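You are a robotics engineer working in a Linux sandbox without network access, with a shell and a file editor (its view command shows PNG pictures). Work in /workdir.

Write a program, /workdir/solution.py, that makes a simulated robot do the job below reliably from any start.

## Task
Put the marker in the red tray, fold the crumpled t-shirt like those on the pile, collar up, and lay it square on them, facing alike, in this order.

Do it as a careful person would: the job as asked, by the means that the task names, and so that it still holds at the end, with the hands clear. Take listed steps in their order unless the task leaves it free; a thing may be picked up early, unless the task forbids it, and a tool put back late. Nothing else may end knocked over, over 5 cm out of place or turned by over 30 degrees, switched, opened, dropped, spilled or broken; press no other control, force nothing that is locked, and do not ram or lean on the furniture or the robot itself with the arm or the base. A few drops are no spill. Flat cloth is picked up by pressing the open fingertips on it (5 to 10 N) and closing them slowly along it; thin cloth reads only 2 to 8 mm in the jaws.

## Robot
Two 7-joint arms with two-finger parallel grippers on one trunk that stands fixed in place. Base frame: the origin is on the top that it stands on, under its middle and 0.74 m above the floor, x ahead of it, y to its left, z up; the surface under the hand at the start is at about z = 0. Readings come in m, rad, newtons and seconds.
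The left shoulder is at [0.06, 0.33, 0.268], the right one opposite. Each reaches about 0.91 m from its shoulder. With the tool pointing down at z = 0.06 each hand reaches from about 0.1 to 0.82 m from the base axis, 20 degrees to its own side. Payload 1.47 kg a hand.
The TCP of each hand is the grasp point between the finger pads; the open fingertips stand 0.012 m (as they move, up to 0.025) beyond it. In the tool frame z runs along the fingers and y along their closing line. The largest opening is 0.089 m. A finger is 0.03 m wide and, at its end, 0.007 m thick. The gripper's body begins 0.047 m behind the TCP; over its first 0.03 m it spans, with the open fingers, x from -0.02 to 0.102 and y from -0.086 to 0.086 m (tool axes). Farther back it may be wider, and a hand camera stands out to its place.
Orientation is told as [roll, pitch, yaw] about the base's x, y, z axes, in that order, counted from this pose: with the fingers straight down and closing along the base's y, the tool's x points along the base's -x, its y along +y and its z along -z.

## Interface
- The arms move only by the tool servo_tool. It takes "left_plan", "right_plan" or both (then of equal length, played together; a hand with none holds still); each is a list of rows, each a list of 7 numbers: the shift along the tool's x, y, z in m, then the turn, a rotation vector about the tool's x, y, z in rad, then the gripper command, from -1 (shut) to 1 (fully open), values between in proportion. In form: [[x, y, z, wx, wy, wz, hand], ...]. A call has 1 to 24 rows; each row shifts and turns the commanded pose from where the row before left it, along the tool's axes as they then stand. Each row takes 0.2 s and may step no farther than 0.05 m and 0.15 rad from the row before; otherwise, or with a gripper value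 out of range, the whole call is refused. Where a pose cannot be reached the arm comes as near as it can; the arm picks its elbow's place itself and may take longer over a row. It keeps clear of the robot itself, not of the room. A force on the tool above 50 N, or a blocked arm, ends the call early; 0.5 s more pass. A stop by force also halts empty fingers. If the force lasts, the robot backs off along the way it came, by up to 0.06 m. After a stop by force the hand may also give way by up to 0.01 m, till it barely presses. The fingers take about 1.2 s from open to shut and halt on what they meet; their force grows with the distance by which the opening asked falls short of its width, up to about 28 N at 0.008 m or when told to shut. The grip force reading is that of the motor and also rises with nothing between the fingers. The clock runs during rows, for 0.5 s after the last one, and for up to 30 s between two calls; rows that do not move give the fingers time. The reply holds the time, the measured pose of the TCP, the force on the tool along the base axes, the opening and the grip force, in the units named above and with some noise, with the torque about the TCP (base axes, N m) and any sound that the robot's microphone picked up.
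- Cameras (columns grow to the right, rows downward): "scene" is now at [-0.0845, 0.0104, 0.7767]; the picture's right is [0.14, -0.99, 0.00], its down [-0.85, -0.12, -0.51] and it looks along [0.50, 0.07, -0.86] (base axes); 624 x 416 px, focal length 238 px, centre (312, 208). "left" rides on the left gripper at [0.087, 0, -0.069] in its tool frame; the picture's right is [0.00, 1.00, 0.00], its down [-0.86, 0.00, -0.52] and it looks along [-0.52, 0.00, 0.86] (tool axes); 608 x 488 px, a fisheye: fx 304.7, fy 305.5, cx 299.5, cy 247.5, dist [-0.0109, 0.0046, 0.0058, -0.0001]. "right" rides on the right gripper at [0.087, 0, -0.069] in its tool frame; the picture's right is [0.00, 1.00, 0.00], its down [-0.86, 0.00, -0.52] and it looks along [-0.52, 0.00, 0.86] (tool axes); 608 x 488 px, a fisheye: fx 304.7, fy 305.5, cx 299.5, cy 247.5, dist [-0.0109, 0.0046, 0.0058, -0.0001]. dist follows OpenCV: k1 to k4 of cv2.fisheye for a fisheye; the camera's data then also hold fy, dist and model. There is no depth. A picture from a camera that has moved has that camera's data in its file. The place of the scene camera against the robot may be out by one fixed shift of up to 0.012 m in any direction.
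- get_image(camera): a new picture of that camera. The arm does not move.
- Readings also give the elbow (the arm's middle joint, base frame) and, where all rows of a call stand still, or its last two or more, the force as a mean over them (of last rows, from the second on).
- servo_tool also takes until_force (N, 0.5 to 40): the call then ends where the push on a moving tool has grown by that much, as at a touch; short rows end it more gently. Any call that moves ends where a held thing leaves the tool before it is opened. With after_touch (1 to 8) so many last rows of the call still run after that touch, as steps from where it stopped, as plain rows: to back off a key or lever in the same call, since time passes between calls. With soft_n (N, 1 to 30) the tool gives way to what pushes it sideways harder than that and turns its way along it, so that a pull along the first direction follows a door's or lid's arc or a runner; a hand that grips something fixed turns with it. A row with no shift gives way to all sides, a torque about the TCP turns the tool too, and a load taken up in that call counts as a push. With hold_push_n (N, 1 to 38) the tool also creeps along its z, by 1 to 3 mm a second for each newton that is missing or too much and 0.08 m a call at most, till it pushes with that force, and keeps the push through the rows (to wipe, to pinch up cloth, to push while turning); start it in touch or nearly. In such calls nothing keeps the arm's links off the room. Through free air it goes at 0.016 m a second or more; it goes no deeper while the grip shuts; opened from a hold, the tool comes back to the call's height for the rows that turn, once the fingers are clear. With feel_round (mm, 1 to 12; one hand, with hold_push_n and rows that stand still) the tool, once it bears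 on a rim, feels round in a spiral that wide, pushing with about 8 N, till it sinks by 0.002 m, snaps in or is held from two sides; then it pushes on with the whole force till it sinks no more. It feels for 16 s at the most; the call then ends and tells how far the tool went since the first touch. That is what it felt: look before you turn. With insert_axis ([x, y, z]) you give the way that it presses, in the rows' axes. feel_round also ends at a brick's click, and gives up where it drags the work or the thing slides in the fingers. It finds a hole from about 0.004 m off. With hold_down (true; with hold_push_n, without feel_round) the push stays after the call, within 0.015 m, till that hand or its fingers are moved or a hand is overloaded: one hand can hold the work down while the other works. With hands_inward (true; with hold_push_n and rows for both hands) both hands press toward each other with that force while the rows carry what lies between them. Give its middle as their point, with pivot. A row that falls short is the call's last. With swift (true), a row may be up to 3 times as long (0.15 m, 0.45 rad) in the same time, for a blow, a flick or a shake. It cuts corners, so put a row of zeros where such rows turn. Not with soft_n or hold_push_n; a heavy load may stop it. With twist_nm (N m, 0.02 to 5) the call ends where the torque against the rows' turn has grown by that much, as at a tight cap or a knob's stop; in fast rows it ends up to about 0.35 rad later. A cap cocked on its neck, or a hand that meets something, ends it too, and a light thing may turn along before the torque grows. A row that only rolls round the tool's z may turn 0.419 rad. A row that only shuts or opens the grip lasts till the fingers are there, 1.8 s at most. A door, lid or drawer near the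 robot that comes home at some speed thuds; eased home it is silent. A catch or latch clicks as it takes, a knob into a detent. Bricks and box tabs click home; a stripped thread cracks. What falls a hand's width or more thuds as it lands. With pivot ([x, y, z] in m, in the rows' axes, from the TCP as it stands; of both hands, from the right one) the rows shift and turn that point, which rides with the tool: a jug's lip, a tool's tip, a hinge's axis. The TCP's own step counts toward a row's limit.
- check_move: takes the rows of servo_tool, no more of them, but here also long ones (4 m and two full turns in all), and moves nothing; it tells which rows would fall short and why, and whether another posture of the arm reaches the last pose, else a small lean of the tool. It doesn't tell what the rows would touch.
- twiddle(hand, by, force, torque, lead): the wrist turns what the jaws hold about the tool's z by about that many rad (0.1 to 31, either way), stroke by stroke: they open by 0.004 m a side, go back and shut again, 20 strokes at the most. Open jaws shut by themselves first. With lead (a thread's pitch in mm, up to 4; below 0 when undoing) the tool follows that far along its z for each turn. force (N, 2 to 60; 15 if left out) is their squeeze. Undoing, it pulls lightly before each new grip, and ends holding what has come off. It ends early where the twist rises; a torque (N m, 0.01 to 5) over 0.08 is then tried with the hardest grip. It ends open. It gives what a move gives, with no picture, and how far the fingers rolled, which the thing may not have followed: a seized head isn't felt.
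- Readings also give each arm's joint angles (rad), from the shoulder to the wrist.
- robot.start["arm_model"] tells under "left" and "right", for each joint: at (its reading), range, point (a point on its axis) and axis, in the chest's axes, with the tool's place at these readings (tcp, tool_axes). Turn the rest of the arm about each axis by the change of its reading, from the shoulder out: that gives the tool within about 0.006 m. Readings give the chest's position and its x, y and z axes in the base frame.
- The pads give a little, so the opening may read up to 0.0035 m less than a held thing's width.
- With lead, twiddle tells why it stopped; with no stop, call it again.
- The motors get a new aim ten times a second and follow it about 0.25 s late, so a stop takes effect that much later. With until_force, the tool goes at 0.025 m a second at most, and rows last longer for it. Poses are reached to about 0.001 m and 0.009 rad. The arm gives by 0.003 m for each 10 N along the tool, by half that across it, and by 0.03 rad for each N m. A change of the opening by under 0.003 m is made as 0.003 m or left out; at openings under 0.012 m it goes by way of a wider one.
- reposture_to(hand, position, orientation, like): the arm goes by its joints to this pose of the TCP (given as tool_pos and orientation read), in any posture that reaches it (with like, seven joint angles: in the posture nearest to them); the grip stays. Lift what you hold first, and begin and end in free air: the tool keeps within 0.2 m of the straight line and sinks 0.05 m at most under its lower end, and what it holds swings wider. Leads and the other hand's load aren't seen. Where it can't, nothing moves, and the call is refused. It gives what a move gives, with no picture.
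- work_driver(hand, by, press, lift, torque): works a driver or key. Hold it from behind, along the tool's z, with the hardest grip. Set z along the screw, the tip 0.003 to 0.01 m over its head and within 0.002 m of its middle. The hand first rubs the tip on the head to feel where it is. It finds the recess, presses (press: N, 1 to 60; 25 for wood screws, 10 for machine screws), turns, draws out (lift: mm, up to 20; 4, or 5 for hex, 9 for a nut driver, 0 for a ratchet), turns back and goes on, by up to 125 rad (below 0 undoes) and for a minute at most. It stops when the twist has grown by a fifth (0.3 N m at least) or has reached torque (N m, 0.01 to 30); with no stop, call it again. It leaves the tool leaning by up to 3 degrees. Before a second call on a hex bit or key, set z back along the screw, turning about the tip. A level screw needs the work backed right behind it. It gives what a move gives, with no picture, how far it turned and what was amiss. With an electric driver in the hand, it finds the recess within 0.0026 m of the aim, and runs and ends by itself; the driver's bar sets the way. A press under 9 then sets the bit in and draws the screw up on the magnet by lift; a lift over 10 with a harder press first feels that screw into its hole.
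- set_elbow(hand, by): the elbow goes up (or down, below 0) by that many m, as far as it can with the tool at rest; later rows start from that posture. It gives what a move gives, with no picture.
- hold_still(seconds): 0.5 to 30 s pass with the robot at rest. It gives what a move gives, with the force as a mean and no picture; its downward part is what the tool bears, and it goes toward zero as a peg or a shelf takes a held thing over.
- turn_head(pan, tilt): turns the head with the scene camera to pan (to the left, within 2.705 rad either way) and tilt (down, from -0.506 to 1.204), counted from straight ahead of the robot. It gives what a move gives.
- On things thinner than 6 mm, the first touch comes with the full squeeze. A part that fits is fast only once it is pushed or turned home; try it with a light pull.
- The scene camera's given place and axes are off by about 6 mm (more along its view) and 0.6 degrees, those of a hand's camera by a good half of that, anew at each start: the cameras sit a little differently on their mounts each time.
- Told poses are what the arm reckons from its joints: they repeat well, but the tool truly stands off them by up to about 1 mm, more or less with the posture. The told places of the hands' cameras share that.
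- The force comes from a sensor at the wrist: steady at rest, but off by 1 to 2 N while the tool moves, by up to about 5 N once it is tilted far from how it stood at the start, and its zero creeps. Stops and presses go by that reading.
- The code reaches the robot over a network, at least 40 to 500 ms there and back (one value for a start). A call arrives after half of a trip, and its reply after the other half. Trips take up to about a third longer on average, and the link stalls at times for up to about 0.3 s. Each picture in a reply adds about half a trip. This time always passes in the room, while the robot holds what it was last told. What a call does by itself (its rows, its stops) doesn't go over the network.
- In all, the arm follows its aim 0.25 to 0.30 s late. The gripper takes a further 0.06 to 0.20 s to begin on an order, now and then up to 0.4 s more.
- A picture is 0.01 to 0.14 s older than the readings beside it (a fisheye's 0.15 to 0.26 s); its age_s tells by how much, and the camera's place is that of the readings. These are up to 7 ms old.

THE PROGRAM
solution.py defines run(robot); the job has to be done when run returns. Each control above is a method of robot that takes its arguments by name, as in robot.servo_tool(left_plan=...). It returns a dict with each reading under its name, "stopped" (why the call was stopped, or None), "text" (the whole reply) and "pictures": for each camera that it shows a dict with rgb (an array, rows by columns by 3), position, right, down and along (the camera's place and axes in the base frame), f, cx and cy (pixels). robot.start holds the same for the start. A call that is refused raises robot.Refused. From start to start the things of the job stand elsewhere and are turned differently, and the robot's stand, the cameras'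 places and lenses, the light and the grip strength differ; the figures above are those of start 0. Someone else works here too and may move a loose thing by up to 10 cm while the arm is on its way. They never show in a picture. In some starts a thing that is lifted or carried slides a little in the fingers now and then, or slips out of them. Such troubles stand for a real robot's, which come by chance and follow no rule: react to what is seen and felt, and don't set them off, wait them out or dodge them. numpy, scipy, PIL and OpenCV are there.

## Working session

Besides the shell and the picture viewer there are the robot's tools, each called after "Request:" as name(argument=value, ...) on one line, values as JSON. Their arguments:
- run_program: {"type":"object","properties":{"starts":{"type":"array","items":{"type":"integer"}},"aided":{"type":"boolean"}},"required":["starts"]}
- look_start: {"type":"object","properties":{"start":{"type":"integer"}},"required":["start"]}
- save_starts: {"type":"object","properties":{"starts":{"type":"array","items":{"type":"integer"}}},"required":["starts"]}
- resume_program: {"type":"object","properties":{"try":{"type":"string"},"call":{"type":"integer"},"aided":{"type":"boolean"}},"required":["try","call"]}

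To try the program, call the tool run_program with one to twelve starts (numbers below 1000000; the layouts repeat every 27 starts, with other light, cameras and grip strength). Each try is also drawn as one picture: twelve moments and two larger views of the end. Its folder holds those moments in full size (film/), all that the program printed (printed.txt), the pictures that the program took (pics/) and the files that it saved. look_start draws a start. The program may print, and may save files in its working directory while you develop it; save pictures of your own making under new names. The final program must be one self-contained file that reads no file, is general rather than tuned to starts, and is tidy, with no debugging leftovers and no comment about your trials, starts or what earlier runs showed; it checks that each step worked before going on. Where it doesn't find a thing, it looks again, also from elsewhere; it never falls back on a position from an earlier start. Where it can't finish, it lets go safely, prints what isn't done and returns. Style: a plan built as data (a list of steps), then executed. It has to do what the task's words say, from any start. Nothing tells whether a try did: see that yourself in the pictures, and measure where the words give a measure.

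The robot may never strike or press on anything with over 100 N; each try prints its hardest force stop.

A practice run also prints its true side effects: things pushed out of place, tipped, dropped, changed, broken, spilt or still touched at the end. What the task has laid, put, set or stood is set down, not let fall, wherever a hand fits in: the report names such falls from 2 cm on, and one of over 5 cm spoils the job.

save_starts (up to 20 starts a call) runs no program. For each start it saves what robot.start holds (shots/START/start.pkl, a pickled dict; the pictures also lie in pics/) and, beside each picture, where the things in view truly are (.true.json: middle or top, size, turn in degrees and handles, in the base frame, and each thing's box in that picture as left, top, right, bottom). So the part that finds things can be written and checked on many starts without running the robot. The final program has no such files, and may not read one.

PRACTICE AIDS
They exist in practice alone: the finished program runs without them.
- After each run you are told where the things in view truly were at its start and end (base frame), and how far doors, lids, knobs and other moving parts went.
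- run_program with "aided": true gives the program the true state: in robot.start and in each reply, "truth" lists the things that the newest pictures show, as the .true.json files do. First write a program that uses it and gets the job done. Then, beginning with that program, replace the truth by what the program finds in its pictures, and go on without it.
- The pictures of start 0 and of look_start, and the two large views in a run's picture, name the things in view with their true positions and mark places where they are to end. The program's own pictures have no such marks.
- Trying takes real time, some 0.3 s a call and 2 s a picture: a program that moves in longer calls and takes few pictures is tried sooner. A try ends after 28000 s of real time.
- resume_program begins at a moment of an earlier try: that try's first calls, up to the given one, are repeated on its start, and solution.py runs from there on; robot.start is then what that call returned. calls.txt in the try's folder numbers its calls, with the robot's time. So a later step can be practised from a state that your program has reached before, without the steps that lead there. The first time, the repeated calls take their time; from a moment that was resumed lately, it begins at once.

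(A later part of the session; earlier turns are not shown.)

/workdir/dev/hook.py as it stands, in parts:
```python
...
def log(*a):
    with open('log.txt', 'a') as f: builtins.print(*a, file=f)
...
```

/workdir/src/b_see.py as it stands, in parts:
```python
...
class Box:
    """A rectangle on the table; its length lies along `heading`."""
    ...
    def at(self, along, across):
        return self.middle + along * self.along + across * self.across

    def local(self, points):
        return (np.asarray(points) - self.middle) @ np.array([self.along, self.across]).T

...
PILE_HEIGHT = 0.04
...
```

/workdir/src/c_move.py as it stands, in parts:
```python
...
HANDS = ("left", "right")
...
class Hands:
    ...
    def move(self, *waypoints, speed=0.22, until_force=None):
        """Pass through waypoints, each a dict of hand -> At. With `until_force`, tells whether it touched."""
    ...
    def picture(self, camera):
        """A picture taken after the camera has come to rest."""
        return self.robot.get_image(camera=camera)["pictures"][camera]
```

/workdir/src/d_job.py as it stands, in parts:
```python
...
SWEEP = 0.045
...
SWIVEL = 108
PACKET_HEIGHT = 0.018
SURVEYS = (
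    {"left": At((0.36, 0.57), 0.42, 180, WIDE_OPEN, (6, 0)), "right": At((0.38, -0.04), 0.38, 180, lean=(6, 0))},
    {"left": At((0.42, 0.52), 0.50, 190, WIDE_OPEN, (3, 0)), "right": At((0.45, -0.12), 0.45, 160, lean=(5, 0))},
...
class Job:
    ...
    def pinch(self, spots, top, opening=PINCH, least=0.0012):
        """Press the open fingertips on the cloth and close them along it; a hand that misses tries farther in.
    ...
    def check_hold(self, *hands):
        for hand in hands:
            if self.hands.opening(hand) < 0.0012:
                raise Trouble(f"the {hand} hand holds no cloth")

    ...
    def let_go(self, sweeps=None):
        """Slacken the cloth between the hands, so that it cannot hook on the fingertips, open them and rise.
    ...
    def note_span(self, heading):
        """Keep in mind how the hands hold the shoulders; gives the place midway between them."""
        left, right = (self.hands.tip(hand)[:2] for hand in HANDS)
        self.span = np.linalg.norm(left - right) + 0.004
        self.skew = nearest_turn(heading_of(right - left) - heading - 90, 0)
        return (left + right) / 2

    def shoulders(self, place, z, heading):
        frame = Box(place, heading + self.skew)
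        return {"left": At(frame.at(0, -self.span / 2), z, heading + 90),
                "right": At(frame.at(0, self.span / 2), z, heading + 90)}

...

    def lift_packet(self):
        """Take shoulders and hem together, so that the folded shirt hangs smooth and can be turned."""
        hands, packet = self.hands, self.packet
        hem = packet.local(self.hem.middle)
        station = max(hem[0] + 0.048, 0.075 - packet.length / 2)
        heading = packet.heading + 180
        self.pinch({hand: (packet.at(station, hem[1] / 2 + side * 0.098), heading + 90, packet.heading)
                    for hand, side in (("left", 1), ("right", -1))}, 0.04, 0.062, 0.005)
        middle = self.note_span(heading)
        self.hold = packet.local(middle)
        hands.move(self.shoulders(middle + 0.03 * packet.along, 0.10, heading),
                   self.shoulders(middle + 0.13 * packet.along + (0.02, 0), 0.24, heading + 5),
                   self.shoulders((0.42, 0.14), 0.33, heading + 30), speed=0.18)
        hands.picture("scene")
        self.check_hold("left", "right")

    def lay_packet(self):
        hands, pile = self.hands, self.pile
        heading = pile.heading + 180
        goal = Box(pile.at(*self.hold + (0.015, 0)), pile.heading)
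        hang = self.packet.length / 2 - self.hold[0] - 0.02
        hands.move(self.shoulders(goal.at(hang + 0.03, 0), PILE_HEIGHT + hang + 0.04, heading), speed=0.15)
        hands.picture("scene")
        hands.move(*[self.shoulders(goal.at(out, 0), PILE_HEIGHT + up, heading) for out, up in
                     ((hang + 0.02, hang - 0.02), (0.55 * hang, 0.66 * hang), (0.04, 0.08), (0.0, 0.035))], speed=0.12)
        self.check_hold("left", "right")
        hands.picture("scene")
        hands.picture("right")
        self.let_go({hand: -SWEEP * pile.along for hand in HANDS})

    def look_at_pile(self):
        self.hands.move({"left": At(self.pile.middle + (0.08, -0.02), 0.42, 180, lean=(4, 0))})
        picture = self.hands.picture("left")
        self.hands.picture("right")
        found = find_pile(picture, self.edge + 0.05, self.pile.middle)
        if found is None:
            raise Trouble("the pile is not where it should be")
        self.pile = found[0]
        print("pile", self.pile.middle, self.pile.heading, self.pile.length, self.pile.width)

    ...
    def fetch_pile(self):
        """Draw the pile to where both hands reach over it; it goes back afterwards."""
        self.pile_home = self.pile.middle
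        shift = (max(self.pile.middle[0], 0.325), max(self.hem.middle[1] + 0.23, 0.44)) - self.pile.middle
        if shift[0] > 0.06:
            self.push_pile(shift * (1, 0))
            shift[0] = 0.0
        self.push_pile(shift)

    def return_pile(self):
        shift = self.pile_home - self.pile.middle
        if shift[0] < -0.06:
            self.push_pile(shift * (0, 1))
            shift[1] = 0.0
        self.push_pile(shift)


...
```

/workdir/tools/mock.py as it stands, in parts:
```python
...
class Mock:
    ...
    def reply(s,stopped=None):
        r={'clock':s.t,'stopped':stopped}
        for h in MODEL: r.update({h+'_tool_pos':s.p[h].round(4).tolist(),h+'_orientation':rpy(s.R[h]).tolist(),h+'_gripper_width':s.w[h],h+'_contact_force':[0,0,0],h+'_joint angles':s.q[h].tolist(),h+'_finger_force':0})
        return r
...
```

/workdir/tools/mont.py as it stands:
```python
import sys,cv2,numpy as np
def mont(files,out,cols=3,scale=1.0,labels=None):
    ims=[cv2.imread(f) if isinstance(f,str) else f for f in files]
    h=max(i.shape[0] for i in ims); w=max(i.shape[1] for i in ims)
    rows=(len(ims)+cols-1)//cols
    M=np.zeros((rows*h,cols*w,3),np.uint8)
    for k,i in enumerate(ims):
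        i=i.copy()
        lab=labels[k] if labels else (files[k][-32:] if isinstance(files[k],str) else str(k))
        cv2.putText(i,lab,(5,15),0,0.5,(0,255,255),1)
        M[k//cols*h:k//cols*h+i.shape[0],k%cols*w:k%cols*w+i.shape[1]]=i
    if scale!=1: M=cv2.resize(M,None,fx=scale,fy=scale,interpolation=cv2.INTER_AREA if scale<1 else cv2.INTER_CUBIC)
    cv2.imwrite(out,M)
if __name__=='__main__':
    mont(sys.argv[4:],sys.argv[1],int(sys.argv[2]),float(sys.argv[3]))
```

```bash
cd /workdir && cat src/b_see.py
```

```text
# ---------------------------------------------------------------- seeing

CELL = 0.002
GRID_X = np.arange(-0.10, 0.76, CELL)
GRID_Y = np.arange(-0.50, 0.92, CELL)
GRID = np.stack(np.meshgrid(GRID_X, GRID_Y, indexing="ij"), axis=-1)
MAST = (GRID[..., 0] < 0.07) & (np.abs(GRID[..., 1]) < 0.25)


def project(picture, points):
    """Pixel (column, row) of points in the base frame."""
    d = points - picture["position"]
    x, y, z = d @ picture["right"], d @ picture["down"], d @ picture["along"]
    if picture.get("model") == "fisheye":
        r = np.hypot(x, y) + 1e-9
        t = np.arctan2(r, z)
        scale = t * np.polyval([*picture["dist"][::-1], 1.0], t * t) / r
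    else:
        scale = 1.0 / np.maximum(z, 1e-6)
    return (picture["cx"] + picture["f"] * scale * x,
            picture["cy"] + picture.get("fy", picture["f"]) * scale * y)


def disc(radius):
    n = 2 * int(round(radius / CELL)) + 1
    return cv2.getStructuringElement(cv2.MORPH_ELLIPSE, (n, n))


def morph(mask, operation, radius):
    return cv2.morphologyEx(mask.astype(np.uint8), operation, disc(radius)) > 0


def blobs(mask, least_area):
    """Connected parts of a mask, the largest first."""
    count, labels, stats, _ = cv2.connectedComponentsWithStats(mask.astype(np.uint8))
    order = sorted(range(1, count), key=lambda i: -stats[i, cv2.CC_STAT_AREA])
    return [labels == i for i in order if stats[i, cv2.CC_STAT_AREA] * CELL ** 2 >= least_area]


def sample(image, points):
    """Values of a map of the table at (x, y) points."""
    cells = (np.asarray(points) - GRID[0, 0]) / CELL
    return ndimage.map_coordinates(image, np.moveaxis(cells, -1, 0), output=float, order=1, mode="nearest")


def outline(mask):
    """The outer boundary of a mask's largest part, as (x, y) points."""
    found = cv2.findContours(mask.astype(np.uint8), cv2.RETR_EXTERNAL, cv2.CHAIN_APPROX_NONE)[0]
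    return max(found, key=cv2.contourArea)[:, 0, ::-1] * CELL + GRID[0, 0]


def long_axis(points):
    """Middle, heading, length and width of an elongated patch of points."""
    middle = points.mean(axis=0)
    spread, axes = np.linalg.eigh(np.cov((points - middle).T))
    return middle, heading_of(axes[:, 1]), *np.sqrt(12 * spread[::-1])


class Box:
    """A rectangle on the table; its length lies along `heading`."""

    def __init__(self, middle, heading, length=0.0, width=0.0):
        self.middle, self.heading = np.array(middle, float), heading
        self.length, self.width = length, width
        self.along, self.across = unit(heading), unit(heading + 90)

    @classmethod
    def between(cls, start, toward):
        """A frame at one place that heads toward another."""
        return cls(start, heading_of(np.subtract(toward, start)))

    @classmethod
    def around(cls, points, near=0.0):
        """The smallest box round the points, with its length within 45 degrees of `near`."""
        angle = cv2.minAreaRect((points * 1000).astype(np.float32))[2]
        frame = cls((0, 0), nearest_turn(angle, near, 90))
        local = frame.local(points)
        low, high = local.min(axis=0), local.max(axis=0)
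        return cls(frame.at(*(low + high) / 2), frame.heading, *(high - low))

    def at(self, along, across):
        return self.middle + along * self.along + across * self.across

    def local(self, points):
        return (np.asarray(points) - self.middle) @ np.array([self.along, self.across]).T

    def covers(self, points, margin=0.0):
        return np.all(np.abs(self.local(points)) <= np.array([self.length, self.width]) / 2 + margin, axis=-1)


class View:
    """A picture redrawn as a map of the level plane at `height`, with the table's colour taken out."""

    def __init__(self, picture, height=0.0):
        self.picture, self.height = picture, height
        rgb = np.asarray(picture["rgb"], np.float32)
        column, row = project(picture, np.dstack([GRID, np.full(GRID.shape[:2], height)]))
        self.seen = (column > 1) & (column < rgb.shape[1] - 2) & (row > 1) & (row < rgb.shape[0] - 2)
        if picture.get("model") == "fisheye":
            self.seen &= (np.hypot(column - picture["cx"], row - picture["cy"]) < 325) & (row < 420)
        flat = cv2.remap(rgb, column.astype(np.float32), row.astype(np.float32), cv2.INTER_LINEAR)
        self.rgb = cv2.GaussianBlur(flat, (0, 0), 0.6) / self.white(rgb) + 1e-3
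        red, green, blue = np.moveaxis(self.rgb, -1, 0)
        self.grey = self.rgb.mean(axis=-1)
        fingers = (self.grey < 0.3) & (blue < 1.2 * red) & (red < 1.4 * green) & (row > 240)
        self.seen &= ~morph(morph(fingers, cv2.MORPH_OPEN, 0.004), cv2.MORPH_DILATE, 0.006)
        self.blue = self.seen & (blue > 1.33 * red) & (blue > 1.15 * green) & (blue > 0.08)
        self.red = self.seen & (red > 1.7 * green) & (red > 1.7 * blue) & (green < 1.25 * blue) & (red > 0.2)
        warm = self.seen & (red > 1.35 * blue) & (green > 1.15 * blue) & (red > 0.3)
        self.yellow = warm & (green > 0.74 * red) & (green > 1.6 * blue)
        self.orange = warm & (green < 0.78 * red) & ~self.red

    @staticmethod
    def white(rgb):
        """The colour of the bright, nearly grey things in a picture: the table and the arms."""
        pixels = rgb[::4, ::4].reshape(-1, 3)
        pixels = pixels[(pixels.min(axis=1) > 0.72 * pixels.max(axis=1)) & (pixels.min(axis=1) > 40)]
        if len(pixels) < 100:
            return np.full(3, 180.0, np.float32)
        light = pixels.sum(axis=1)
        return np.median(pixels[light >= np.percentile(light, 60)], axis=0)

    def cloth(self, edge):
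        """Where cloth lies this side of the table's far edge, print included."""
        mask = morph(self.blue & (GRID[..., 0] < edge) & ~MAST, cv2.MORPH_OPEN, CELL)
        printed = morph(mask, cv2.MORPH_CLOSE, 0.02) & morph(self.orange, cv2.MORPH_DILATE, 0.07)
        return ndimage.binary_fill_holes(mask | printed)


def find_table_edge(view):
    """The x of the table's far edge: the farthest straight step from a bright top down to the floor."""
    neutral = view.rgb.min(axis=-1)
    step = np.zeros_like(neutral)
    step[3:-3] = neutral[:-6] - neutral[6:]
    bright = np.roll(neutral, 3, axis=0) > 0.6
    usable = morph(view.seen, cv2.MORPH_ERODE, 0.01) & (np.abs(GRID[..., 1] - 0.2) < 0.5)
    votes = (np.clip(step, 0, 0.3) * (bright & usable)).sum(axis=1) * (GRID_X > 0.3)
    votes = ndimage.uniform_filter1d(votes, 3)
    if votes.max() * CELL < 0.03:
        return None
    peak = np.flatnonzero(votes > 0.6 * votes.max())[-1]
    near = slice(peak - 8, peak + 4)
    return float(np.average(GRID_X[near], weights=votes[near] ** 2))


MARKER_LENGTH, MARKER_RADIUS, MARKER_CAP = 0.13, 0.01, 0.038


def find_marker(picture):
    """The marker as a Box: its yellow cap, and the way in which a barrel leads off from that."""
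    view = View(picture, MARKER_RADIUS)
    for cap in blobs(morph(view.yellow, cv2.MORPH_OPEN, CELL), 2.5e-4):
        middle, axis, length, width = long_axis(GRID[cap])
        if not (length < 0.06 and 0.012 < width < 0.035):
            continue
        light = np.minimum(view.rgb[..., 2], 1.3)
        best = None
        for heading in np.concatenate([axis + np.arange(-30, 31), axis + np.arange(150, 211)]):
            frame = Box(middle, heading)
            along, across = np.meshgrid(np.arange(0.026, 0.104, 0.003), np.arange(-0.015, 0.0151, 0.0015))
            strip = sample(light, frame.at(along[..., None], across[..., None]))
            slope = np.median(np.diff(strip, axis=0), axis=1)
            barrel = np.percentile(strip[7:14], 20)
            score = np.abs(slope).sum() * min(barrel, 0.7) ** 2
            if best is None or score > best[0]:
                best = score, frame
        frame = best[1]
        return Box(frame.at((MARKER_LENGTH - MARKER_CAP) / 2, 0), frame.heading, MARKER_LENGTH, 2 * MARKER_RADIUS)
    return None


TRAY_RIM = 0.025


def find_tray(picture):
    view = View(picture, 0.8 * TRAY_RIM)
    for part in blobs(morph(view.red, cv2.MORPH_CLOSE, 0.006), 0.008):
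        if (morph(part, cv2.MORPH_DILATE, 0.004) & ~view.seen).any():
            continue
        points = cv2.convexHull(GRID[part].astype(np.float32))[:, 0]
        return Box.around(points, long_axis(GRID[part])[1])
    return None


def find_prints(view):
    """Each chest print as a Box at its orange bar, heading from the collar toward the hem."""
    prints = []
    letters = view.seen & (view.rgb.min(axis=-1) > 0.45) & ~view.orange
    letters &= morph(view.blue, cv2.MORPH_CLOSE, 0.014)
    for bar in blobs(morph(view.orange & morph(view.blue, cv2.MORPH_CLOSE, 0.02), cv2.MORPH_CLOSE, 0.004), 4e-4):
        middle, axis, length, width = long_axis(GRID[bar])
        if length < 0.07 or width > 0.03:
            continue
        sides = [Box(middle + 0.03 * unit(axis + turn), axis + turn, 0.04, length) for turn in (90, -90)]
        collar_side = max(sides, key=lambda side: (letters & side.covers(GRID)).sum())
        prints.append(Box(middle, nearest_turn(collar_side.heading + 180, 0), width, length))
    return prints


PILE_HEIGHT = 0.04


def find_pile(picture, edge, near=None):
    """The pile as a Box heading from its collar toward its fold, and its print."""
    view = View(picture, 0.8 * PILE_HEIGHT)
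    cloth = view.cloth(edge)
    for core in blobs(morph(cloth, cv2.MORPH_OPEN, 0.05), 0.07):
        marks = [mark for mark in find_prints(View(picture, PILE_HEIGHT)) if sample(core, [mark.middle])[0] > 0.5]
        if not marks or near is not None and not sample(core, [near])[0] > 0.5:
            continue
        rough = Box.around(GRID[core], marks[0].heading)
        if core.sum() * CELL ** 2 < 0.85 * rough.length * rough.width:
            continue
        local = rough.local(GRID[cloth & rough.covers(GRID, 0.035)])
        ends = np.percentile(local[np.abs(local[:, 1]) < rough.width / 2 - 0.02, 0], [0.1, 99.7])
        middle = rough.at(ends.mean(), 0)
        pile = Box(middle, rough.heading, ends[1] - ends[0], rough.width)
        if not (pile.covers(GRID, 0.005) & ~view.seen).any():
            return pile, marks[0]
    return None


def find_heap(picture, edge, pile):
    """The crumpled shirt: its mask and the print on it."""
    view = View(picture, 0.012)
    parts = blobs(view.cloth(edge) & ~pile.covers(GRID, 0.02), 0.02)
    marks = [mark for mark in find_prints(view) if parts and sample(parts[0], [mark.middle])[0] > 0.5]
    return (parts[0], marks[0]) if marks else None


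def sleeve_grip(heap, mark, from_tip):
    """On the heap, the sleeve leads off sideways from the print. Gives a spot just inside its upper edge,
    the heading from there toward the hem, and the heading from the print toward the sleeve."""
    border = outline(heap)
    sideways = mark.local(border)[:, 1]
    out = mark.across * np.sign(sideways.max() + sideways.min())
    tip = border[np.argmax(border @ (out - 0.5 * mark.along))]
    ring = border[np.abs(np.linalg.norm(border - tip, axis=1) - from_tip) < CELL]
    on_edge = ring[np.argmin(ring @ mark.along)]
    heading = heading_of(tip - on_edge)
    inward = max((1, -1), key=lambda turn: unit(heading + 90 * turn) @ mark.along)
    return on_edge + 0.022 * unit(heading + 90 * inward), heading + 68 * inward, heading_of(out)


def corner_grip(cloth, toward, inset=0.028):
    """A spot just inside the corner of a mask that lies farthest along `toward`, and the way it points."""
    points = GRID[cloth]
    reach = points @ toward
    tip = points[reach > reach.max() - 0.006].mean(axis=0)
    heading = heading_of(tip - points[np.linalg.norm(points - tip, axis=1) < 0.06].mean(axis=0))
    return tip - inset * unit(heading), heading


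# Half of a flat t-shirt's outline, from the neck to the hem: (down from the collar, out from the middle).
CUT = np.array([(0.022, 0.0), (0.016, 0.045), (0.0, 0.077), (0.012, 0.090), (0.048, 0.215), (0.138, 0.383),
                (0.282, 0.320), (0.265, 0.252), (0.675, 0.242)])
SHIRT_LENGTH, HALF_HEM = CUT[-1]
FAR_HALF = CUT * [1, -1]
NECKLINE = np.vstack([CUT[3:0:-1], FAR_HALF[:5]])


def along_polyline(corners, spacing=0.008):
    return np.concatenate([np.linspace(a, b, max(2, int(np.linalg.norm(b - a) / spacing)), endpoint=False)
                           for a, b in zip(corners, corners[1:])])


class Silhouette:
    """The cloth seen in several pictures, and those parts of its border that lie against the bare table."""

    def __init__(self, pictures, edge, pile, height=0.004):
        views = [View(picture, height) for picture in pictures]
        nearness = [view.seen / np.linalg.norm(GRID - view.picture["position"][:2], axis=-1).clip(0.01)
                    for view in views]
        best = np.argmax(nearness, axis=0)
        self.cloth = np.choose(best, [view.cloth(edge) for view in views])
        self.known = np.any([view.seen for view in views], axis=0) & (GRID[..., 0] < edge - 0.004) & ~MAST
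        if pile is not None:
            self.known &= ~pile.covers(GRID, 0.025)
        self.cloth &= self.known
        bare = self.known & ~self.cloth
        self.depth = CELL * (ndimage.distance_transform_edt(~bare) - ndimage.distance_transform_edt(~self.cloth))

    def fit(self, model, guess, reach=0.1, turn=12):
        """Where an outline given in a Box's own axes lies near that Box, and the share of it that matches."""
        def placed(pose):
            return Box(pose[:2], pose[2]).at(model[:, :1], model[:, 1:])

        def misses(pose):
            points = placed(pose)
            return sample(self.depth, points) * sample(self.known, points)

        worth = self.known * (np.exp(-(self.depth / 0.008) ** 2) - 0.35)
        shifts = np.mgrid[-reach:reach:0.007, -reach:reach:0.007].reshape(2, -1).T
        best = -np.inf
        for heading in guess.heading + np.arange(-turn, turn + 1, 2.0):
            scores = sample(worth, placed([*guess.middle, heading]) + shifts[:, None]).sum(axis=1)
            if scores.max() > best:
                best, pose = scores.max(), np.array([*guess.middle + shifts[scores.argmax()], heading])
        play = np.array([0.01, 0.01, 2.5])
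        pose = optimize.least_squares(misses, pose, loss="soft_l1", f_scale=0.003, x_scale=play,
                                      bounds=(pose - play, pose + play)).x
        visible = sample(self.known, placed(pose)) > 0.9
        match = np.mean(np.abs(misses(pose))[visible] < 0.012) if visible.sum() >= 20 else 0.0
        return Box(pose[:2], pose[2]), match

    def border(self, frame, stations, side):
        """How far from the frame's axis the cloth ends on one side, at each station; NaN where it is not seen."""
        steps = np.arange(0, 0.45, CELL / 2)
        found = []
        for station in stations:
            ray = frame.at(station, side * steps[:, None])
            on_cloth = np.flatnonzero(sample(self.cloth, ray[:-5]) > 0.5)
            ends_in_view = len(on_cloth) and sample(self.known, ray[[on_cloth[-1] + 4]])[0] > 0.99
            found.append(steps[on_cloth[-1] + 1] if ends_in_view else np.nan)
        return np.array(found)


def straight_line(stations, values):
    """A line through values that may have gaps and strays, as a function; None with too few of them."""
    good = np.isfinite(values)
    if good.sum() < 6:
        return None
    stations, values = stations[good], values[good]
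    first, second = np.triu_indices(len(values), 3)
    slope = np.median((values[second] - values[first]) / (stations[second] - stations[first]))
    return np.poly1d([slope, np.median(values - slope * stations)])
```

```bash
cd /workdir && cat dev/hook.py tools/build.py tools/lg.sh tools/o.py tools/m.py tools/t3.py; ls runs; ls tools dev
```

```text
# ======== development hooks
import time, json, pickle, base64, traceback, builtins
np.set_printoptions(precision=4, suppress=True, linewidth=200)
def log(*a):
    with open('log.txt', 'a') as f: builtins.print(*a, file=f)
def print(*a):
    log('PRINT', *a); builtins.print(*a)
class Spy:
    def __init__(s, robot):
        s.r = robot; s.start = robot.start; s.Refused = robot.Refused; s.n = FIRST_CALL; s.t0 = time.time()
    def __getattr__(s, name):
        f = getattr(s.r, name)
        def call(**kw):
            r = f(**kw); s.n += 1
            if name == 'get_image':
                c = r['pictures'][kw['camera']]; tag = 'c%03d_%s' % (s.n, kw['camera'])
                cv2.imwrite(tag + '.png', c['rgb'][:, :, ::-1])
                json.dump({k: (v.tolist() if hasattr(v, 'tolist') else v) for k, v in c.items() if k != 'rgb'}, open(tag + '.json', 'w'))
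                log('[%d] pic' % s.n, tag, c.get('age_s'))
                for t in r.get('truth', []) or []:
                    if isinstance(t, dict) and 'own_corners' in t: log('      TRUTH', {k: v for k, v in t.items() if k in ('own_corners', 'neck', 'top_z')})
            elif 'left_tool_pos' in r:
                log('[%d] %s rows=%s t=%.1f real=%.0f %s' % (s.n, name, len(kw.get('left_plan') or kw.get('right_plan') or []), r['clock'], time.time() - s.t0, (r['stopped'] or '')[:150]))
                for h in HANDS:
                    if h + '_plan' in kw or kw.get('hand') == h:
                        log('     ', h[0], r[h + '_tool_pos'], np.round(np.degrees(r[h + '_orientation'])).tolist(), 'F', r[h + '_contact_force'], 'w', r[h + '_gripper_width'], 'q', np.round(r[h + '_joint angles'], 2).tolist(), 'E', r[h + '_elbow'][0] if h + '_elbow' in r else '')
            return r
        return call
_note = Hands.note
def note(self, reply):
    before = dict(self.state); out = _note(self, reply)
    for h in HANDS:
        if before[h] is not self.state[h] and not reply['stopped']: log('   SHORT', h, before[h], self.state[h])
    return out
Hands.note = note
def plain(v):
    if isinstance(v, Box): return ('Box', v.middle.tolist(), float(v.heading), float(v.length), float(v.width))
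    if isinstance(v, np.ndarray): return ('np', v.tolist()) if v.size < 100 else None
    if isinstance(v, dict): return {k: plain(x) for k, x in v.items()}
    if isinstance(v, (np.floating, np.integer, np.bool_)): return float(v)
    return v if isinstance(v, (int, float, str, type(None))) else None
def unplain(v):
    if isinstance(v, tuple): return Box(*v[1:]) if v[0] == 'Box' else np.array(v[1])
    if isinstance(v, dict): return {k: unplain(x) for k, x in v.items()}
    return v
def snapshot(job, spy, name):
    log('STATE', spy.n, name, repr((plain({k: v for k, v in vars(job).items() if k != 'hands'}), plain(job.hands.state))))
def run(robot):
    spy = Spy(robot); job = Job(spy)
    if STATE:
        vars(job).update(unplain(STATE[0])); job.hands.state = {h: (job.hands.measured(h, v[1], job.hands.state[h][6]) if v[0] == 'yaw' else unplain(v)) for h, v in STATE[1].items()}
    try:
        for step in STEPS:
            snapshot(job, spy, step.__name__); step(job)
        snapshot(job, spy, 'end')
    except Exception:
        print(traceback.format_exc()[-600:])
# usage: build.py [try call [extra.py]]  -> solution.py with hooks
import sys,re,glob
src=''.join(open(f).read() for f in sorted(glob.glob('src/*.py')))
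a=sys.argv[1:]; extra=[x for x in a if x.endswith('.py')]; a=[x for x in a if not x.endswith('.py')]
tail='\nSTATE=None\nFIRST_CALL=0\nSTEPS=PLAN\n'
if a:
    line=[l for l in open('runs/%s/log.txt'%a[0]) if l.startswith('STATE %s '%a[1])][-1]
    _,n,name,st=line.split(' ',3)
    if len(a)>2: name=a[2]
    tail='\nSTATE=%s\nFIRST_CALL=%s\nSTEPS=PLAN[([s.__name__ for s in PLAN]+["end"]).index("%s"):]\n'%(st.strip(),n,name)
open('solution.py','w').write(src+open('dev/hook.py').read()+tail+''.join(open(e).read() for e in extra))
compile(open('solution.py').read(),'s','exec')
#!/bin/bash
# lg.sh run from_call
awk -v n=$2 '/^\[[0-9]+\]/{k=substr($1,2)+0} k>=n' runs/$1/log.txt | sed -E 's/^(STATE [0-9]+ [a-z_]+).*/\1/; s/stopped in row ([0-9]+) \(([a-z]+) hand\): the force on the tool changed.*/TOUCH/; s/servo_tool //; s/^ +/ /; s/, /,/g; s/ q \[[^]]*\]//' | awk '!(/TRUTH/ && $0==p){print} /TRUTH/{p=$0}' | cut -c1-190
import sys; sys.path.insert(0,'tools')
from vis import *
# usage: o.py z res x0 x1 y0 y1 cols files...
z,res=float(sys.argv[1]),float(sys.argv[2]); box=[float(a) for a in sys.argv[3:7]]; cols=int(sys.argv[7]); fs=sys.argv[8:]
def br(i): return np.clip(255*(i/255.)**0.7,0,255).astype(np.uint8)
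mont([br(ortho(load(f),z,res=res,box=box)) for f in fs],'v/m1.png',cols,1,labels=[f[-32:] for f in fs])
import sys,cv2; sys.path.insert(0,'/workdir/tools')
from mont import mont
mont([(255*(cv2.imread(f)[:430]/255.)**0.7).astype('uint8') for f in sys.argv[3:]],'/workdir/v/a.png',int(sys.argv[1]),float(sys.argv[2]),[f[-30:] for f in sys.argv[3:]])
import sys,time,glob; sys.path.insert(0,'/workdir/tools')
import vis
exec(''.join(open(f).read() for f in sorted(glob.glob('/workdir/src/*.py'))))
np.set_printoptions(precision=3,suppress=True,linewidth=200)
L=lambda r,*n:[vis.load('/workdir/runs/%s/%s.png'%(r,x)) for x in n]
PA=Box((0.283,0.589),1,0.343,0.279); PC=Box((0.333,0.639),1,0.343,0.279)
003_start3
004_start3
005_start11
005_start14
005_start24
005_start3
006_start14
007_start14
008_start14
009_start14
009_start6
010_start14
010_start6
011_start14
012_start14
013_start6
014_start14
014_start4
015_start14
016_start14
016_start4
017_start14
017_start4
018_start14
018_start4
019_start14
019_start4
020_start14
020_start6
dev:
d_job_v1.txt
d_job_v2.txt
d_job_v3.txt
e1.py
e2.py
e3.py
e4.py
hook.py
lib.py
v1.py
x1.py
x2.py
x3.py
x4.py
x5.py

tools:
build.py
canned.py
lg.sh
m.py
mock.py
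mont.py
o.py
reach.py
st.py
t2.py
t3.py
tperc.py
vis.py
```

```bash
cd /workdir && python3 tools/build.py 020_start14 75 fetch_pile && tail -5 solution.py | cut -c1-400
```

```text
        print(traceback.format_exc()[-600:])

STATE=({'edge': 0.5722162581582548, 'pile': ('Box', [0.28619846537735216, 0.5891846006334472], 0.5509039759635925, 0.34014052641083836, 0.2758526328477885), 'pile_print': ('Box', [0.3497653958944282, 0.5933665689149573], 1.606123679655866, 0.008112835049289686, 0.17139217820734362), 'tray': ('Box', [0.33824604653785595, -0.265056203535189], -178.8308607339859, 0.2017130926167907, 0.120546336870045
FIRST_CALL=75
STEPS=PLAN[([s.__name__ for s in PLAN]+["end"]).index("fetch_pile"):]
```

Request:
resume_program(try="020_start14", call=75, aided=true)

```text
start 14: the program ran to its end; ended at 204 s after 26 calls; force stops 0; side effects: shirt pile was pushed out of place; shirt is still touched; picture: runs/021_start14/film.png
truly, at the start (base frame, m): marker middle [0.521, 0.473, 0.01], turned 78.0 degrees; red tray top [0.343, -0.26, 0.004], turned 91.0 degrees; blue work t-shirt middle [0.352, 0.154, 0.02], its own corners (two of the hem, then the upper outer ends) [[0.428, -0.099, 0.01], [0.367, 0.095, 0.001], [0.333, 0.195, 0.02], [0.362, -0.111, 0.006]], the middle of its top edge [0.324, 0.108, 0.002], 25% lying open; red tray middle [0.343, -0.26, 0.013], turned 91.0 degrees; folded blue t-shirt middle [0.277, 0.589, 0.029], turned 91.0 degrees; folded blue t-shirt middle [0.271, 0.583, 0.01], turned 89.0 degrees
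truly, at the end (base frame, m): marker middle [0.34, -0.264, 0.014], turned -179.0 degrees; red tray top [0.343, -0.26, 0.004], turned 91.0 degrees; blue work t-shirt middle [0.373, 0.463, 0.055], its own corners (two of the hem, then the upper outer ends) [[0.497, 0.471, 0.005], [0.255, 0.506, 0.053], [0.292, 0.542, 0.07], [0.35, 0.359, 0.04]], the middle of its top edge [0.251, 0.441, 0.041], 26% lying open; folded blue t-shirt middle [0.315, 0.437, 0.029], turned 91.0 degrees; folded blue t-shirt middle [0.308, 0.434, 0.01], turned 88.0 degrees
pile [0.324 0.438] 0.0 0.3400000000000003 0.27200000000000024
ends [0.144 0.16  0.164 0.172 0.175 0.165 0.158 0.155 0.153 0.151 0.148 0.148 0.148 0.148 0.148 0.148 0.15  0.151 0.153 0.161 0.162 0.157 0.159] [0.181 0.182 0.183 0.184 0.184 0.184 0.184 0.185 0.186 0.186 0.187 0.185 0.185 0.185 0.185 0.183 0.183 0.181 0.181 0.182 0.182 0.181 0.181] [-0.13    0.0025]
packet [0.3371 0.0164] -79.23938226595581 0.3488 0.2727333333333334
print [ 0.3412 -0.046 ] -81.15147374641117 0.17513979903510088 [-0.0623  0.0056] [-0.0301 -0.1546]
ease 0.49947422673273945
ease 0.04949679055469053
Traceback (most recent call last):
  File "solution.py", line 1084, in run
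    snapshot(job, spy, step.__name__); step(job)
                                       ~~~~^^^^^
  File "solution.py", line 986, in look_at_pile
    raise Trouble("the pile is not where it should be")
<run_path>.Trouble: the pile is not where it should be
```

View /workdir/runs/021_start14/film.png

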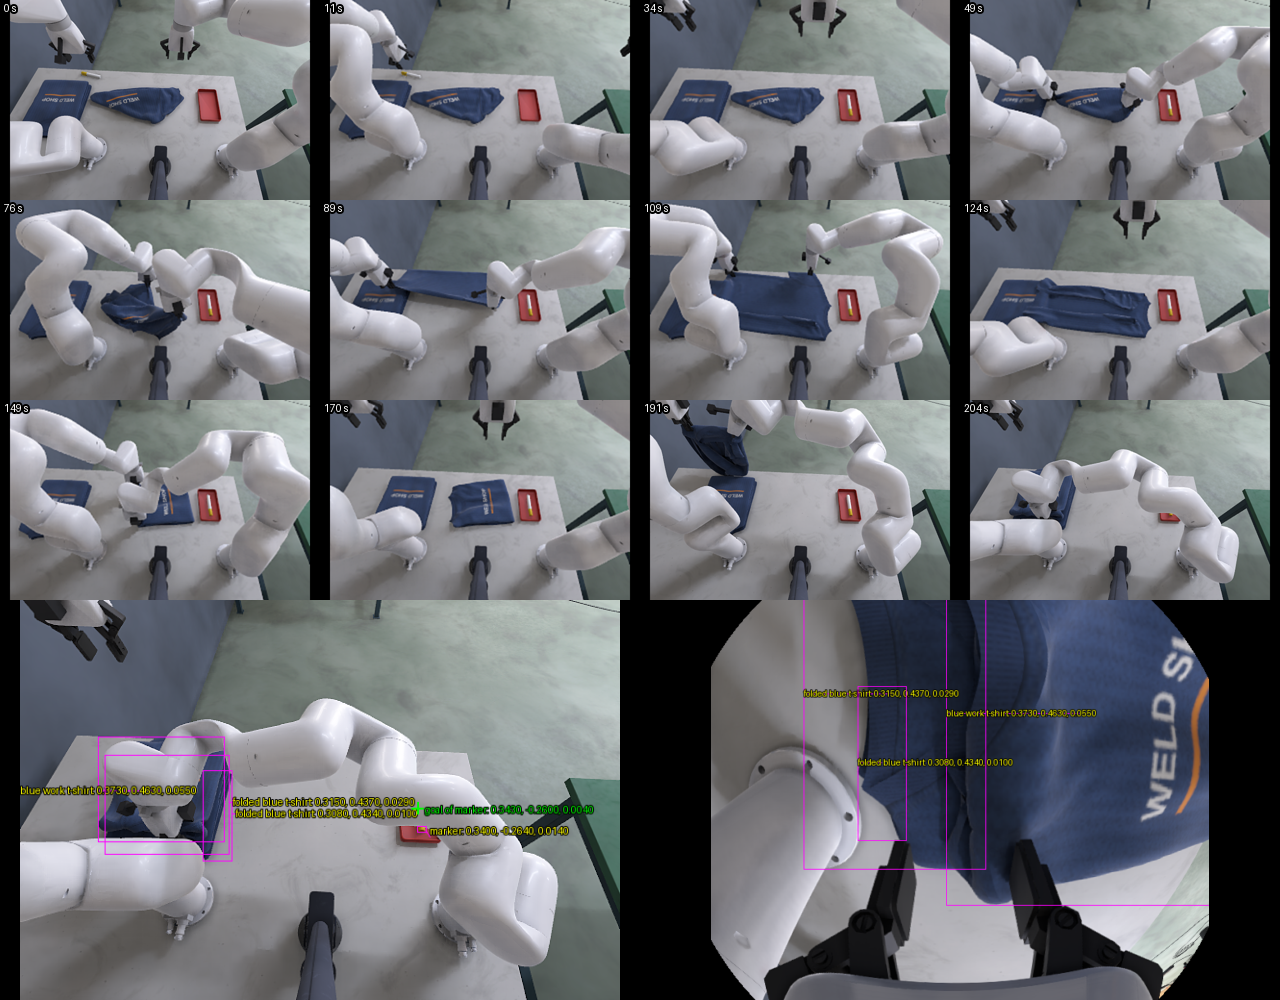

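```bash
cd /workdir && tools/lg.sh 021_start14 75; ls runs/021_start14 runs/021_start14/film
```

```text
[76] rows=16 t=159.8 real=2 
 l [0.2491,0.7678,0.0635] [0.0,0.0,91.0] F [-0.6,-0.1,0.2] w 0.0888 E 0.18
[77] rows=3 t=162.2 real=4 
 l [0.2499,0.7669,0.0178] [0.0,0.0,91.0] F [-0.1,-0.2,0.1] w 0.0888 E 0.1789
[78] rows=14 t=165.7 real=7 
 l [0.2905,0.594,0.019] [-0.0,-0.0,90.0] F [1.6,3.1,-0.2] w 0.0883 E 0.12
[79] rows=5 t=167.3 real=8 
 l [0.2877,0.6181,0.164] [-0.0,-0.0,91.0] F [-0.7,-0.4,-0.8] w 0.0888 E 0.014
STATE 79 look_at_pile
[80] rows=12 t=170.3 real=11 
 l [0.4038,0.4201,0.4434] [0.0,4.0,180.0] F [0.1,-0.9,0.7] w 0.0888 E 0.0052
[81] pic c081_left 0.201
 TRUTH {'top_z': 0.04,'own_corners': [[0.254,0.136,0.007],[0.368,0.157,0.009],[0.426,0.074,0.029],[0.281,0.046,0.012]],'neck': [0.299,0.176,0.002]}
[82] pic c082_right 0.171
PRINT pile [0.324 0.438] 0.0 0.3400000000000003 0.27200000000000024
STATE 82 measure_packet
[83] pic c083_left 0.21
[84] pic c084_right 0.16
PRINT ends [0.144 0.16  0.164 0.172 0.175 0.165 0.158 0.155 0.153 0.151 0.148 0.148 0.148 0.148 0.148 0.148 0.15  0.151 0.153 0.161 0.162 0.157 0.159] [0.181 0.182 0.183 0.184 0.184 0.184 0.
PRINT packet [0.3371 0.0164] -79.23938226595581 0.3488 0.2727333333333334
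PRINT print [ 0.3412 -0.046 ] -81.15147374641117 0.17513979903510088 [-0.0623  0.0056] [-0.0301 -0.1546]
STATE 84 lift_packet
[85] rows=13 t=174.9 real=23 
 l [0.4175,0.1251,0.0643] [0.0,-0.0,-169.0] F [-0.2,-0.4,0.0] w 0.062 E 0.15
 r [0.2241,0.0876,0.0623] [0.0,-0.0,-169.0] F [0.2,-0.2,-0.1] w 0.0616 E 0.1349
[86] rows=3 t=177.4 real=40 TOUCH
 l [0.4189,0.1239,0.031] [0.0,0.0,-169.0] F [0.0,-0.1,3.4] w 0.0624 E 0.185
[87] rows=3 t=179.6 real=58 TOUCH
 r [0.2256,0.0895,0.0336] [0.0,0.0,-169.0] F [-0.3,0.0,2.6] w 0.0616 E 0.1508
[88] rows=2 t=182.6 real=93 
 l [0.4203,0.1228,0.0341] [0.0,0.0,-169.0] F [-1.2,-0.8,11.7] w 0.0092 E 0.183
 r [0.2256,0.0898,0.0357] [0.0,0.0,-169.0] F [0.2,-0.4,8.7] w 0.008 E 0.1491
[89] rows=16 t=187.1 real=134 
 l [0.4966,0.2029,0.3542] [0.0,0.0,-140.0] F [-0.9,-0.7,-1.1] w 0.0088 E 0.0831
 r [0.3433,0.0741,0.3537] [-0.0,0.0,-140.0] F [0.5,0.2,-0.5] w 0.0069 E 0.1041
[90] pic c090_scene 0.049
 TRUTH {'top_z': 0.356,'own_corners': [[0.511,0.305,0.008],[0.46,0.191,0.296],[0.51,0.189,0.283],[0.33,0.116,0.214]],'neck': [0.403,0.151,0.282]}
STATE 90 lay_packet
[91] rows=12 t=191.1 real=167 
 l [0.5248,0.5385,0.3513] [0.0,0.0,-90.0] F [-0.3,-1.5,-1.0] w 0.0084 E 0.133
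 r [0.5132,0.3246,0.343] [27.0,33.0,-82.0] F [-2.0,-0.4,0.2] w 0.0069 E 0.2188
[92] pic c092_scene 0.029
 TRUTH {'top_z': 0.353,'own_corners': [[0.497,0.465,0.006],[0.513,0.505,0.291],[0.546,0.54,0.28],[0.491,0.366,0.218]],'neck': [0.508,0.434,0.279]}
[93] rows=19 t=196.4 real=217 
 l [0.2492,0.5406,0.1011] [-1.0,-1.0,-90.0] F [0.1,-0.6,0.0] w 0.0084 E 0.0269
 r [0.2464,0.3381,0.0984] [0.0,2.0,-90.0] F [0.0,0.4,-0.1] w 0.0064 E 0.1691
[94] pic c094_scene 0.036
 TRUTH {'top_z': 0.103,'own_corners': [[0.496,0.47,0.005],[0.258,0.507,0.053],[0.291,0.542,0.072],[0.35,0.359,0.04]],'neck': [0.248,0.44,0.041]}
[95] pic c095_right 0.18
PRINT ease 0.49947422673273945
[96] rows=1 t=197.6 real=231 
 l [0.2501,0.539,0.1013] [-1.0,-1.0,-90.0] F [0.0,-0.1,0.3] w 0.0084 E 0.0269
 r [0.2465,0.3403,0.099] [1.0,3.0,-90.0] F [-0.1,0.0,0.3] w 0.0064 E 0.169
PRINT ease 0.04949679055469053
[97] rows=1 t=199.2 real=243 
 l [0.2488,0.5387,0.101] [-1.0,-1.0,-90.0] F [-0.7,-0.2,0.1] w 0.0496 E 0.0269
 r [0.2461,0.3404,0.0986] [1.0,3.0,-90.0] F [-0.2,-0.2,0.2] w 0.0496 E 0.1681
[98] rows=19 t=200.8 real=254 
 l [0.2058,0.5341,0.1088] [-6.0,-9.0,-89.0] F [-0.4,0.3,-0.3] w 0.05 E -0.0172
 r [0.2084,0.3467,0.1055] [0.0,3.0,-90.0] F [-0.1,-0.1,0.0] w 0.0496 E 0.1561
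 SHORT left [  0.4    0.44   0.42 180.     2.     0.     0.05] [  0.2032   0.5303   0.0842 270.0411  -6.0202  -8.7295   0.05  ]
 SHORT right [  0.38  -0.03   0.42 180.     3.     0.     0.05] [  0.2086   0.3479   0.0805 269.921    0.4047   2.8643   0.05  ]
STATE 98 look_at_pile
[99] rows=12 t=203.8 real=274 
 l [0.4051,0.418,0.4436] [0.0,4.0,180.0] F [-0.7,0.0,0.2] w 0.0496 E -0.0049
[100] pic c100_left 0.189
 TRUTH {'top_z': 0.094,'own_corners': [[0.497,0.471,0.005],[0.255,0.506,0.053],[0.292,0.542,0.07],[0.35,0.359,0.04]],'neck': [0.251,0.441,0.041]}
[101] pic c101_right 0.172
PRINT Traceback (most recent call last):
 File "solution.py",line 1084,in run
 snapshot(job,spy,step.__name__); step(job)
 ~~~~^^^^^
 File "solution.py",line 986,in look_at_pile
 raise Trouble("the pile is not where it should be")
<run_path>.Trouble: the pile is not where it should be

runs/021_start14:
c081_left.json
c081_left.png
c082_right.json
c082_right.png
c083_left.json
c083_left.png
c084_right.json
c084_right.png
c090_scene.json
c090_scene.png
c092_scene.json
c092_scene.png
c094_scene.json
c094_scene.png
c095_right.json
c095_right.png
c100_left.json
c100_left.png
c101_right.json
c101_right.png
calls.txt
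film
film.png
log.txt
pics
printed.txt
solution.py

runs/021_start14/film:
00_0s.png
01_11s.png
02_34s.png
03_49s.png
04_76s.png
05_89s.png
06_109s.png
07_124s.png
08_149s.png
09_170s.png
10_191s.png
11_204s.png
```

```bash
cd /workdir && tail -8 runs/021_start14/calls.txt | cut -c1-600; grep -n -A3 '^\[9[5-9]\]' runs/021_start14/log.txt | cut -c1-260; R=runs/021_start14; python3 tools/m.py 3 0.8 $R/c083_left.png $R/c084_right.png $R/c090_scene.png $R/c092_scene.png $R/c094_scene.png $R/c100_left.png
```

```text
94 196.5 s get_image
95 196.7 s get_image
96 197.6 s servo_tool
97 199.2 s servo_tool
98 200.8 s servo_tool
99 203.8 s servo_tool
100 203.9 s get_image
101 204.1 s get_image
53:[95] pic c095_right 0.18
54-      TRUTH {'top_z': 0.103, 'own_corners': [[0.496, 0.47, 0.005], [0.258, 0.507, 0.053], [0.291, 0.542, 0.072], [0.35, 0.359, 0.04]], 'neck': [0.248, 0.44, 0.041]}
55-PRINT ease 0.49947422673273945
56:[96] servo_tool rows=1 t=197.6 real=231 
57-      l [0.2501, 0.539, 0.1013] [-1.0, -1.0, -90.0] F [0.0, -0.1, 0.3] w 0.0084 q [-0.98, -0.42, 0.17, 2.84, 0.09, 0.75, 0.66] E 0.0269
58-      r [0.2465, 0.3403, 0.099] [1.0, 3.0, -90.0] F [-0.1, 0.0, 0.3] w 0.0064 q [1.07, 0.94, 0.41, 1.07, -0.36, 1.14, -0.11] E 0.169
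59-PRINT ease 0.04949679055469053
60:[97] servo_tool rows=1 t=199.2 real=243 
61-      l [0.2488, 0.5387, 0.101] [-1.0, -1.0, -90.0] F [-0.7, -0.2, 0.1] w 0.0496 q [-0.98, -0.42, 0.16, 2.84, 0.1, 0.75, 0.67] E 0.0269
62-      r [0.2461, 0.3404, 0.0986] [1.0, 3.0, -90.0] F [-0.2, -0.2, 0.2] w 0.0496 q [1.07, 0.94, 0.41, 1.07, -0.36, 1.14, -0.11] E 0.1681
63:[98] servo_tool rows=19 t=200.8 real=254 
64-      l [0.2058, 0.5341, 0.1088] [-6.0, -9.0, -89.0] F [-0.4, 0.3, -0.3] w 0.05 q [-0.63, -0.45, -0.34, 2.79, -0.17, 0.97, 0.76] E -0.0172
65-      r [0.2084, 0.3467, 0.1055] [0.0, 3.0, -90.0] F [-0.1, -0.1, 0.0] w 0.0496 q [1.12, 0.92, 0.42, 1.09, -0.36, 1.14, -0.05] E 0.1561
66-   SHORT left [  0.4    0.44   0.42 180.     2.     0.     0.05] [  0.2032   0.5303   0.0842 270.0411  -6.0202  -8.7295   0.05  ]
--
69:[99] servo_tool rows=12 t=203.8 real=274 
70-      l [0.4051, 0.418, 0.4436] [0.0, 4.0, 180.0] F [-0.7, 0.0, 0.2] w 0.0496 q [-0.04, -0.39, -0.16, 1.82, -0.05, 1.66, -0.2] E -0.0049
71-[100] pic c100_left 0.189
72-      TRUTH {'top_z': 0.094, 'own_corners': [[0.497, 0.471, 0.005], [0.255, 0.506, 0.053], [0.292, 0.542, 0.07], [0.35, 0.359, 0.04]], 'neck': [0.251, 0.441, 0.041]}
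```

View /workdir/v/a.png

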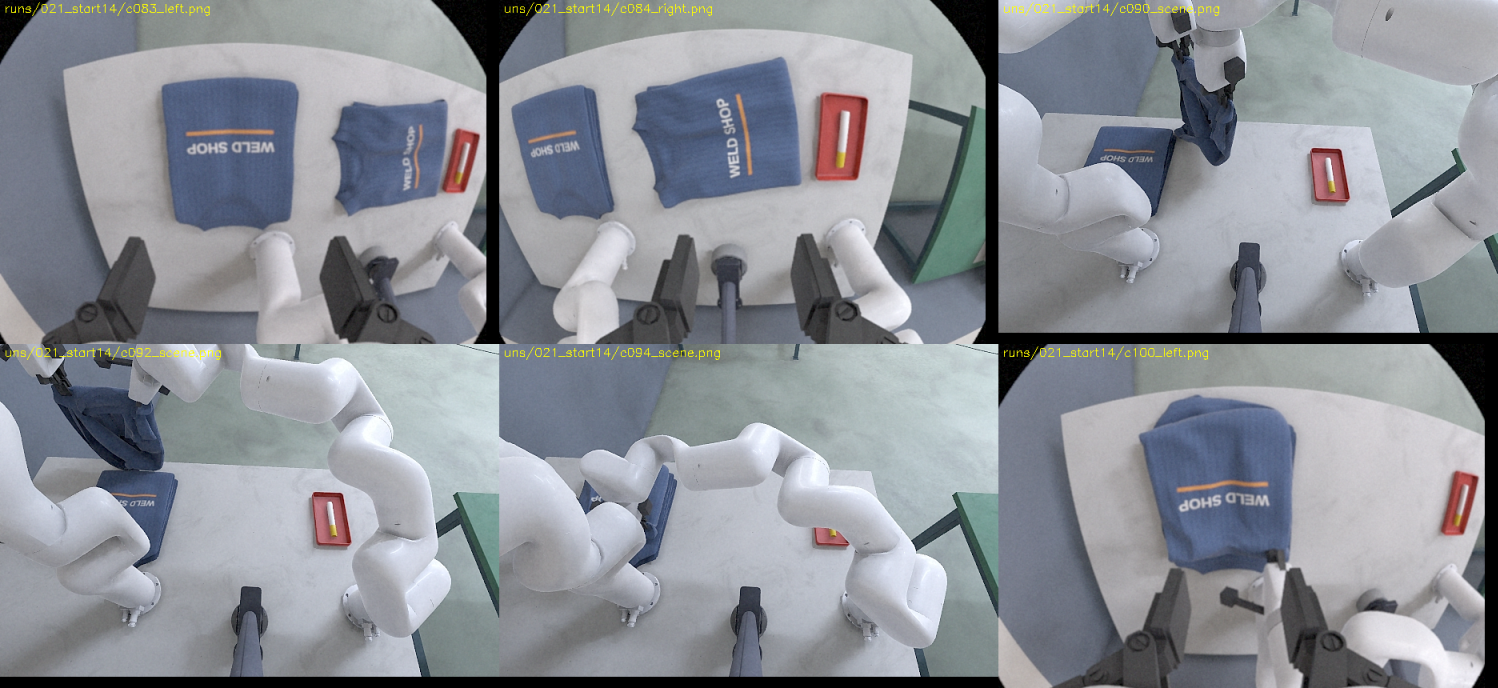

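```bash
cd /workdir && cp src/d_job.py dev/d_job_v4.txt && python3 - <<'E'
s=open('src/d_job.py').read()
a=s.index('    def lift_packet(self):'); b=s.index('    def look_at_pile(self):')
s=s[:a]+'''    def lift_packet(self):
        """Take the folded shirt by its fold, so that both halves hang from the hands and it can be turned."""
        hands, packet = self.hands, self.packet
        heading = packet.heading + 180
        self.pinch({hand: (packet.at(packet.length / 2 - FOLD_GRIP, side * 0.10), heading + 90, heading)
                    for hand, side in (("left", 1), ("right", -1))}, 0.04)
        hands.picture("scene")
        middle = self.note_span(heading)
        self.hold = packet.local(middle)
        hands.move(*[self.shoulders(middle - back * packet.along, z, heading)
                     for back, z in ((0.02, 0.10), (0.10, 0.25), (0.24, 0.41))], speed=0.18)
        hands.picture("scene")
        self.check_hold("left", "right")

    def lay_packet(self):
        """Trail the loose ends over the pile's collar end, and lay the shirt down from there."""
        hands, pile = self.hands, self.pile
        heading = pile.heading + 180
        goal = Box(pile.at(*self.hold), pile.heading)
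        hang = self.packet.length / 2 + self.hold[0]
        hands.move(self.shoulders(goal.at(-hang + 0.08, -0.15), hang + 0.07, heading - 30),
                   self.shoulders(goal.at(-hang - 0.04, 0), hang + 0.06, heading), speed=0.15)
        hands.picture("scene")
        hands.move(self.shoulders(goal.at(-hang - 0.05, 0), hang + 0.015, heading),
                   self.shoulders(goal.at(-0.5 * hang, 0), PILE_HEIGHT + 0.5 * hang - 0.01, heading), speed=0.10)
        hands.picture("scene")
        hands.move(self.shoulders(goal.at(-0.04, 0), PILE_HEIGHT + 0.045, heading),
                   self.shoulders(goal.middle, PILE_HEIGHT + 0.025, heading), speed=0.10)
        self.check_hold("left", "right")
        hands.picture("scene")
        self.let_go({hand: SWEEP * pile.along for hand in HANDS})

'''+s[b:]
s=s.replace('''        shift = (max(self.pile.middle[0], 0.325), max(self.hem.middle[1] + 0.23, 0.44)) - self.pile.middle
        if shift[0] > 0.06:''','''        shift = (min(self.edge - 0.10, 0.39), self.hem.middle[1] + 0.23) - self.pile.middle
        if shift[0] > 0.13:''').replace("if shift[0] < -0.06:","if shift[0] < -0.13:")
s=s.replace("PACKET_HEIGHT = 0.018\n","PACKET_HEIGHT = 0.018\nFOLD_GRIP = 0.012\n")
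open('src/d_job.py','w').write(s)
h=open('dev/hook.py').read()
h=h.replace("log('   SHORT', h, before[h], self.state[h])","log('   SHORT', h, before[h], self.state[h], reply['text'][:300].replace('\\n', ' | '))")
open('dev/hook.py','w').write(h)
E
grep 'STATE 75' runs/020_start14/log.txt | grep -o "'hem': ([^)]*)"; grep -A1 '^\[7[6-9]\]' runs/021_start14/log.txt | grep -o 'q \[.*'; python3 tools/build.py 020_start14 75 fetch_pile
```

```text
'hem': ('Box', [0.31350588492397585, 0.1540773503323081], 98.0887531407716, 0.0, 0.0)
q [-0.41, 0.39, -0.76, 2.19, 0.41, 0.71, -3.02] E 0.18
q [-0.64, 0.45, -0.51, 2.2, 0.39, 0.58, -3.0] E 0.1789
q [-0.37, 0.09, -0.46, 2.69, 0.11, 0.37, -2.5] E 0.12
q [-0.41, -0.29, -0.48, 2.5, -0.17, 0.9, -2.33] E 0.014
```

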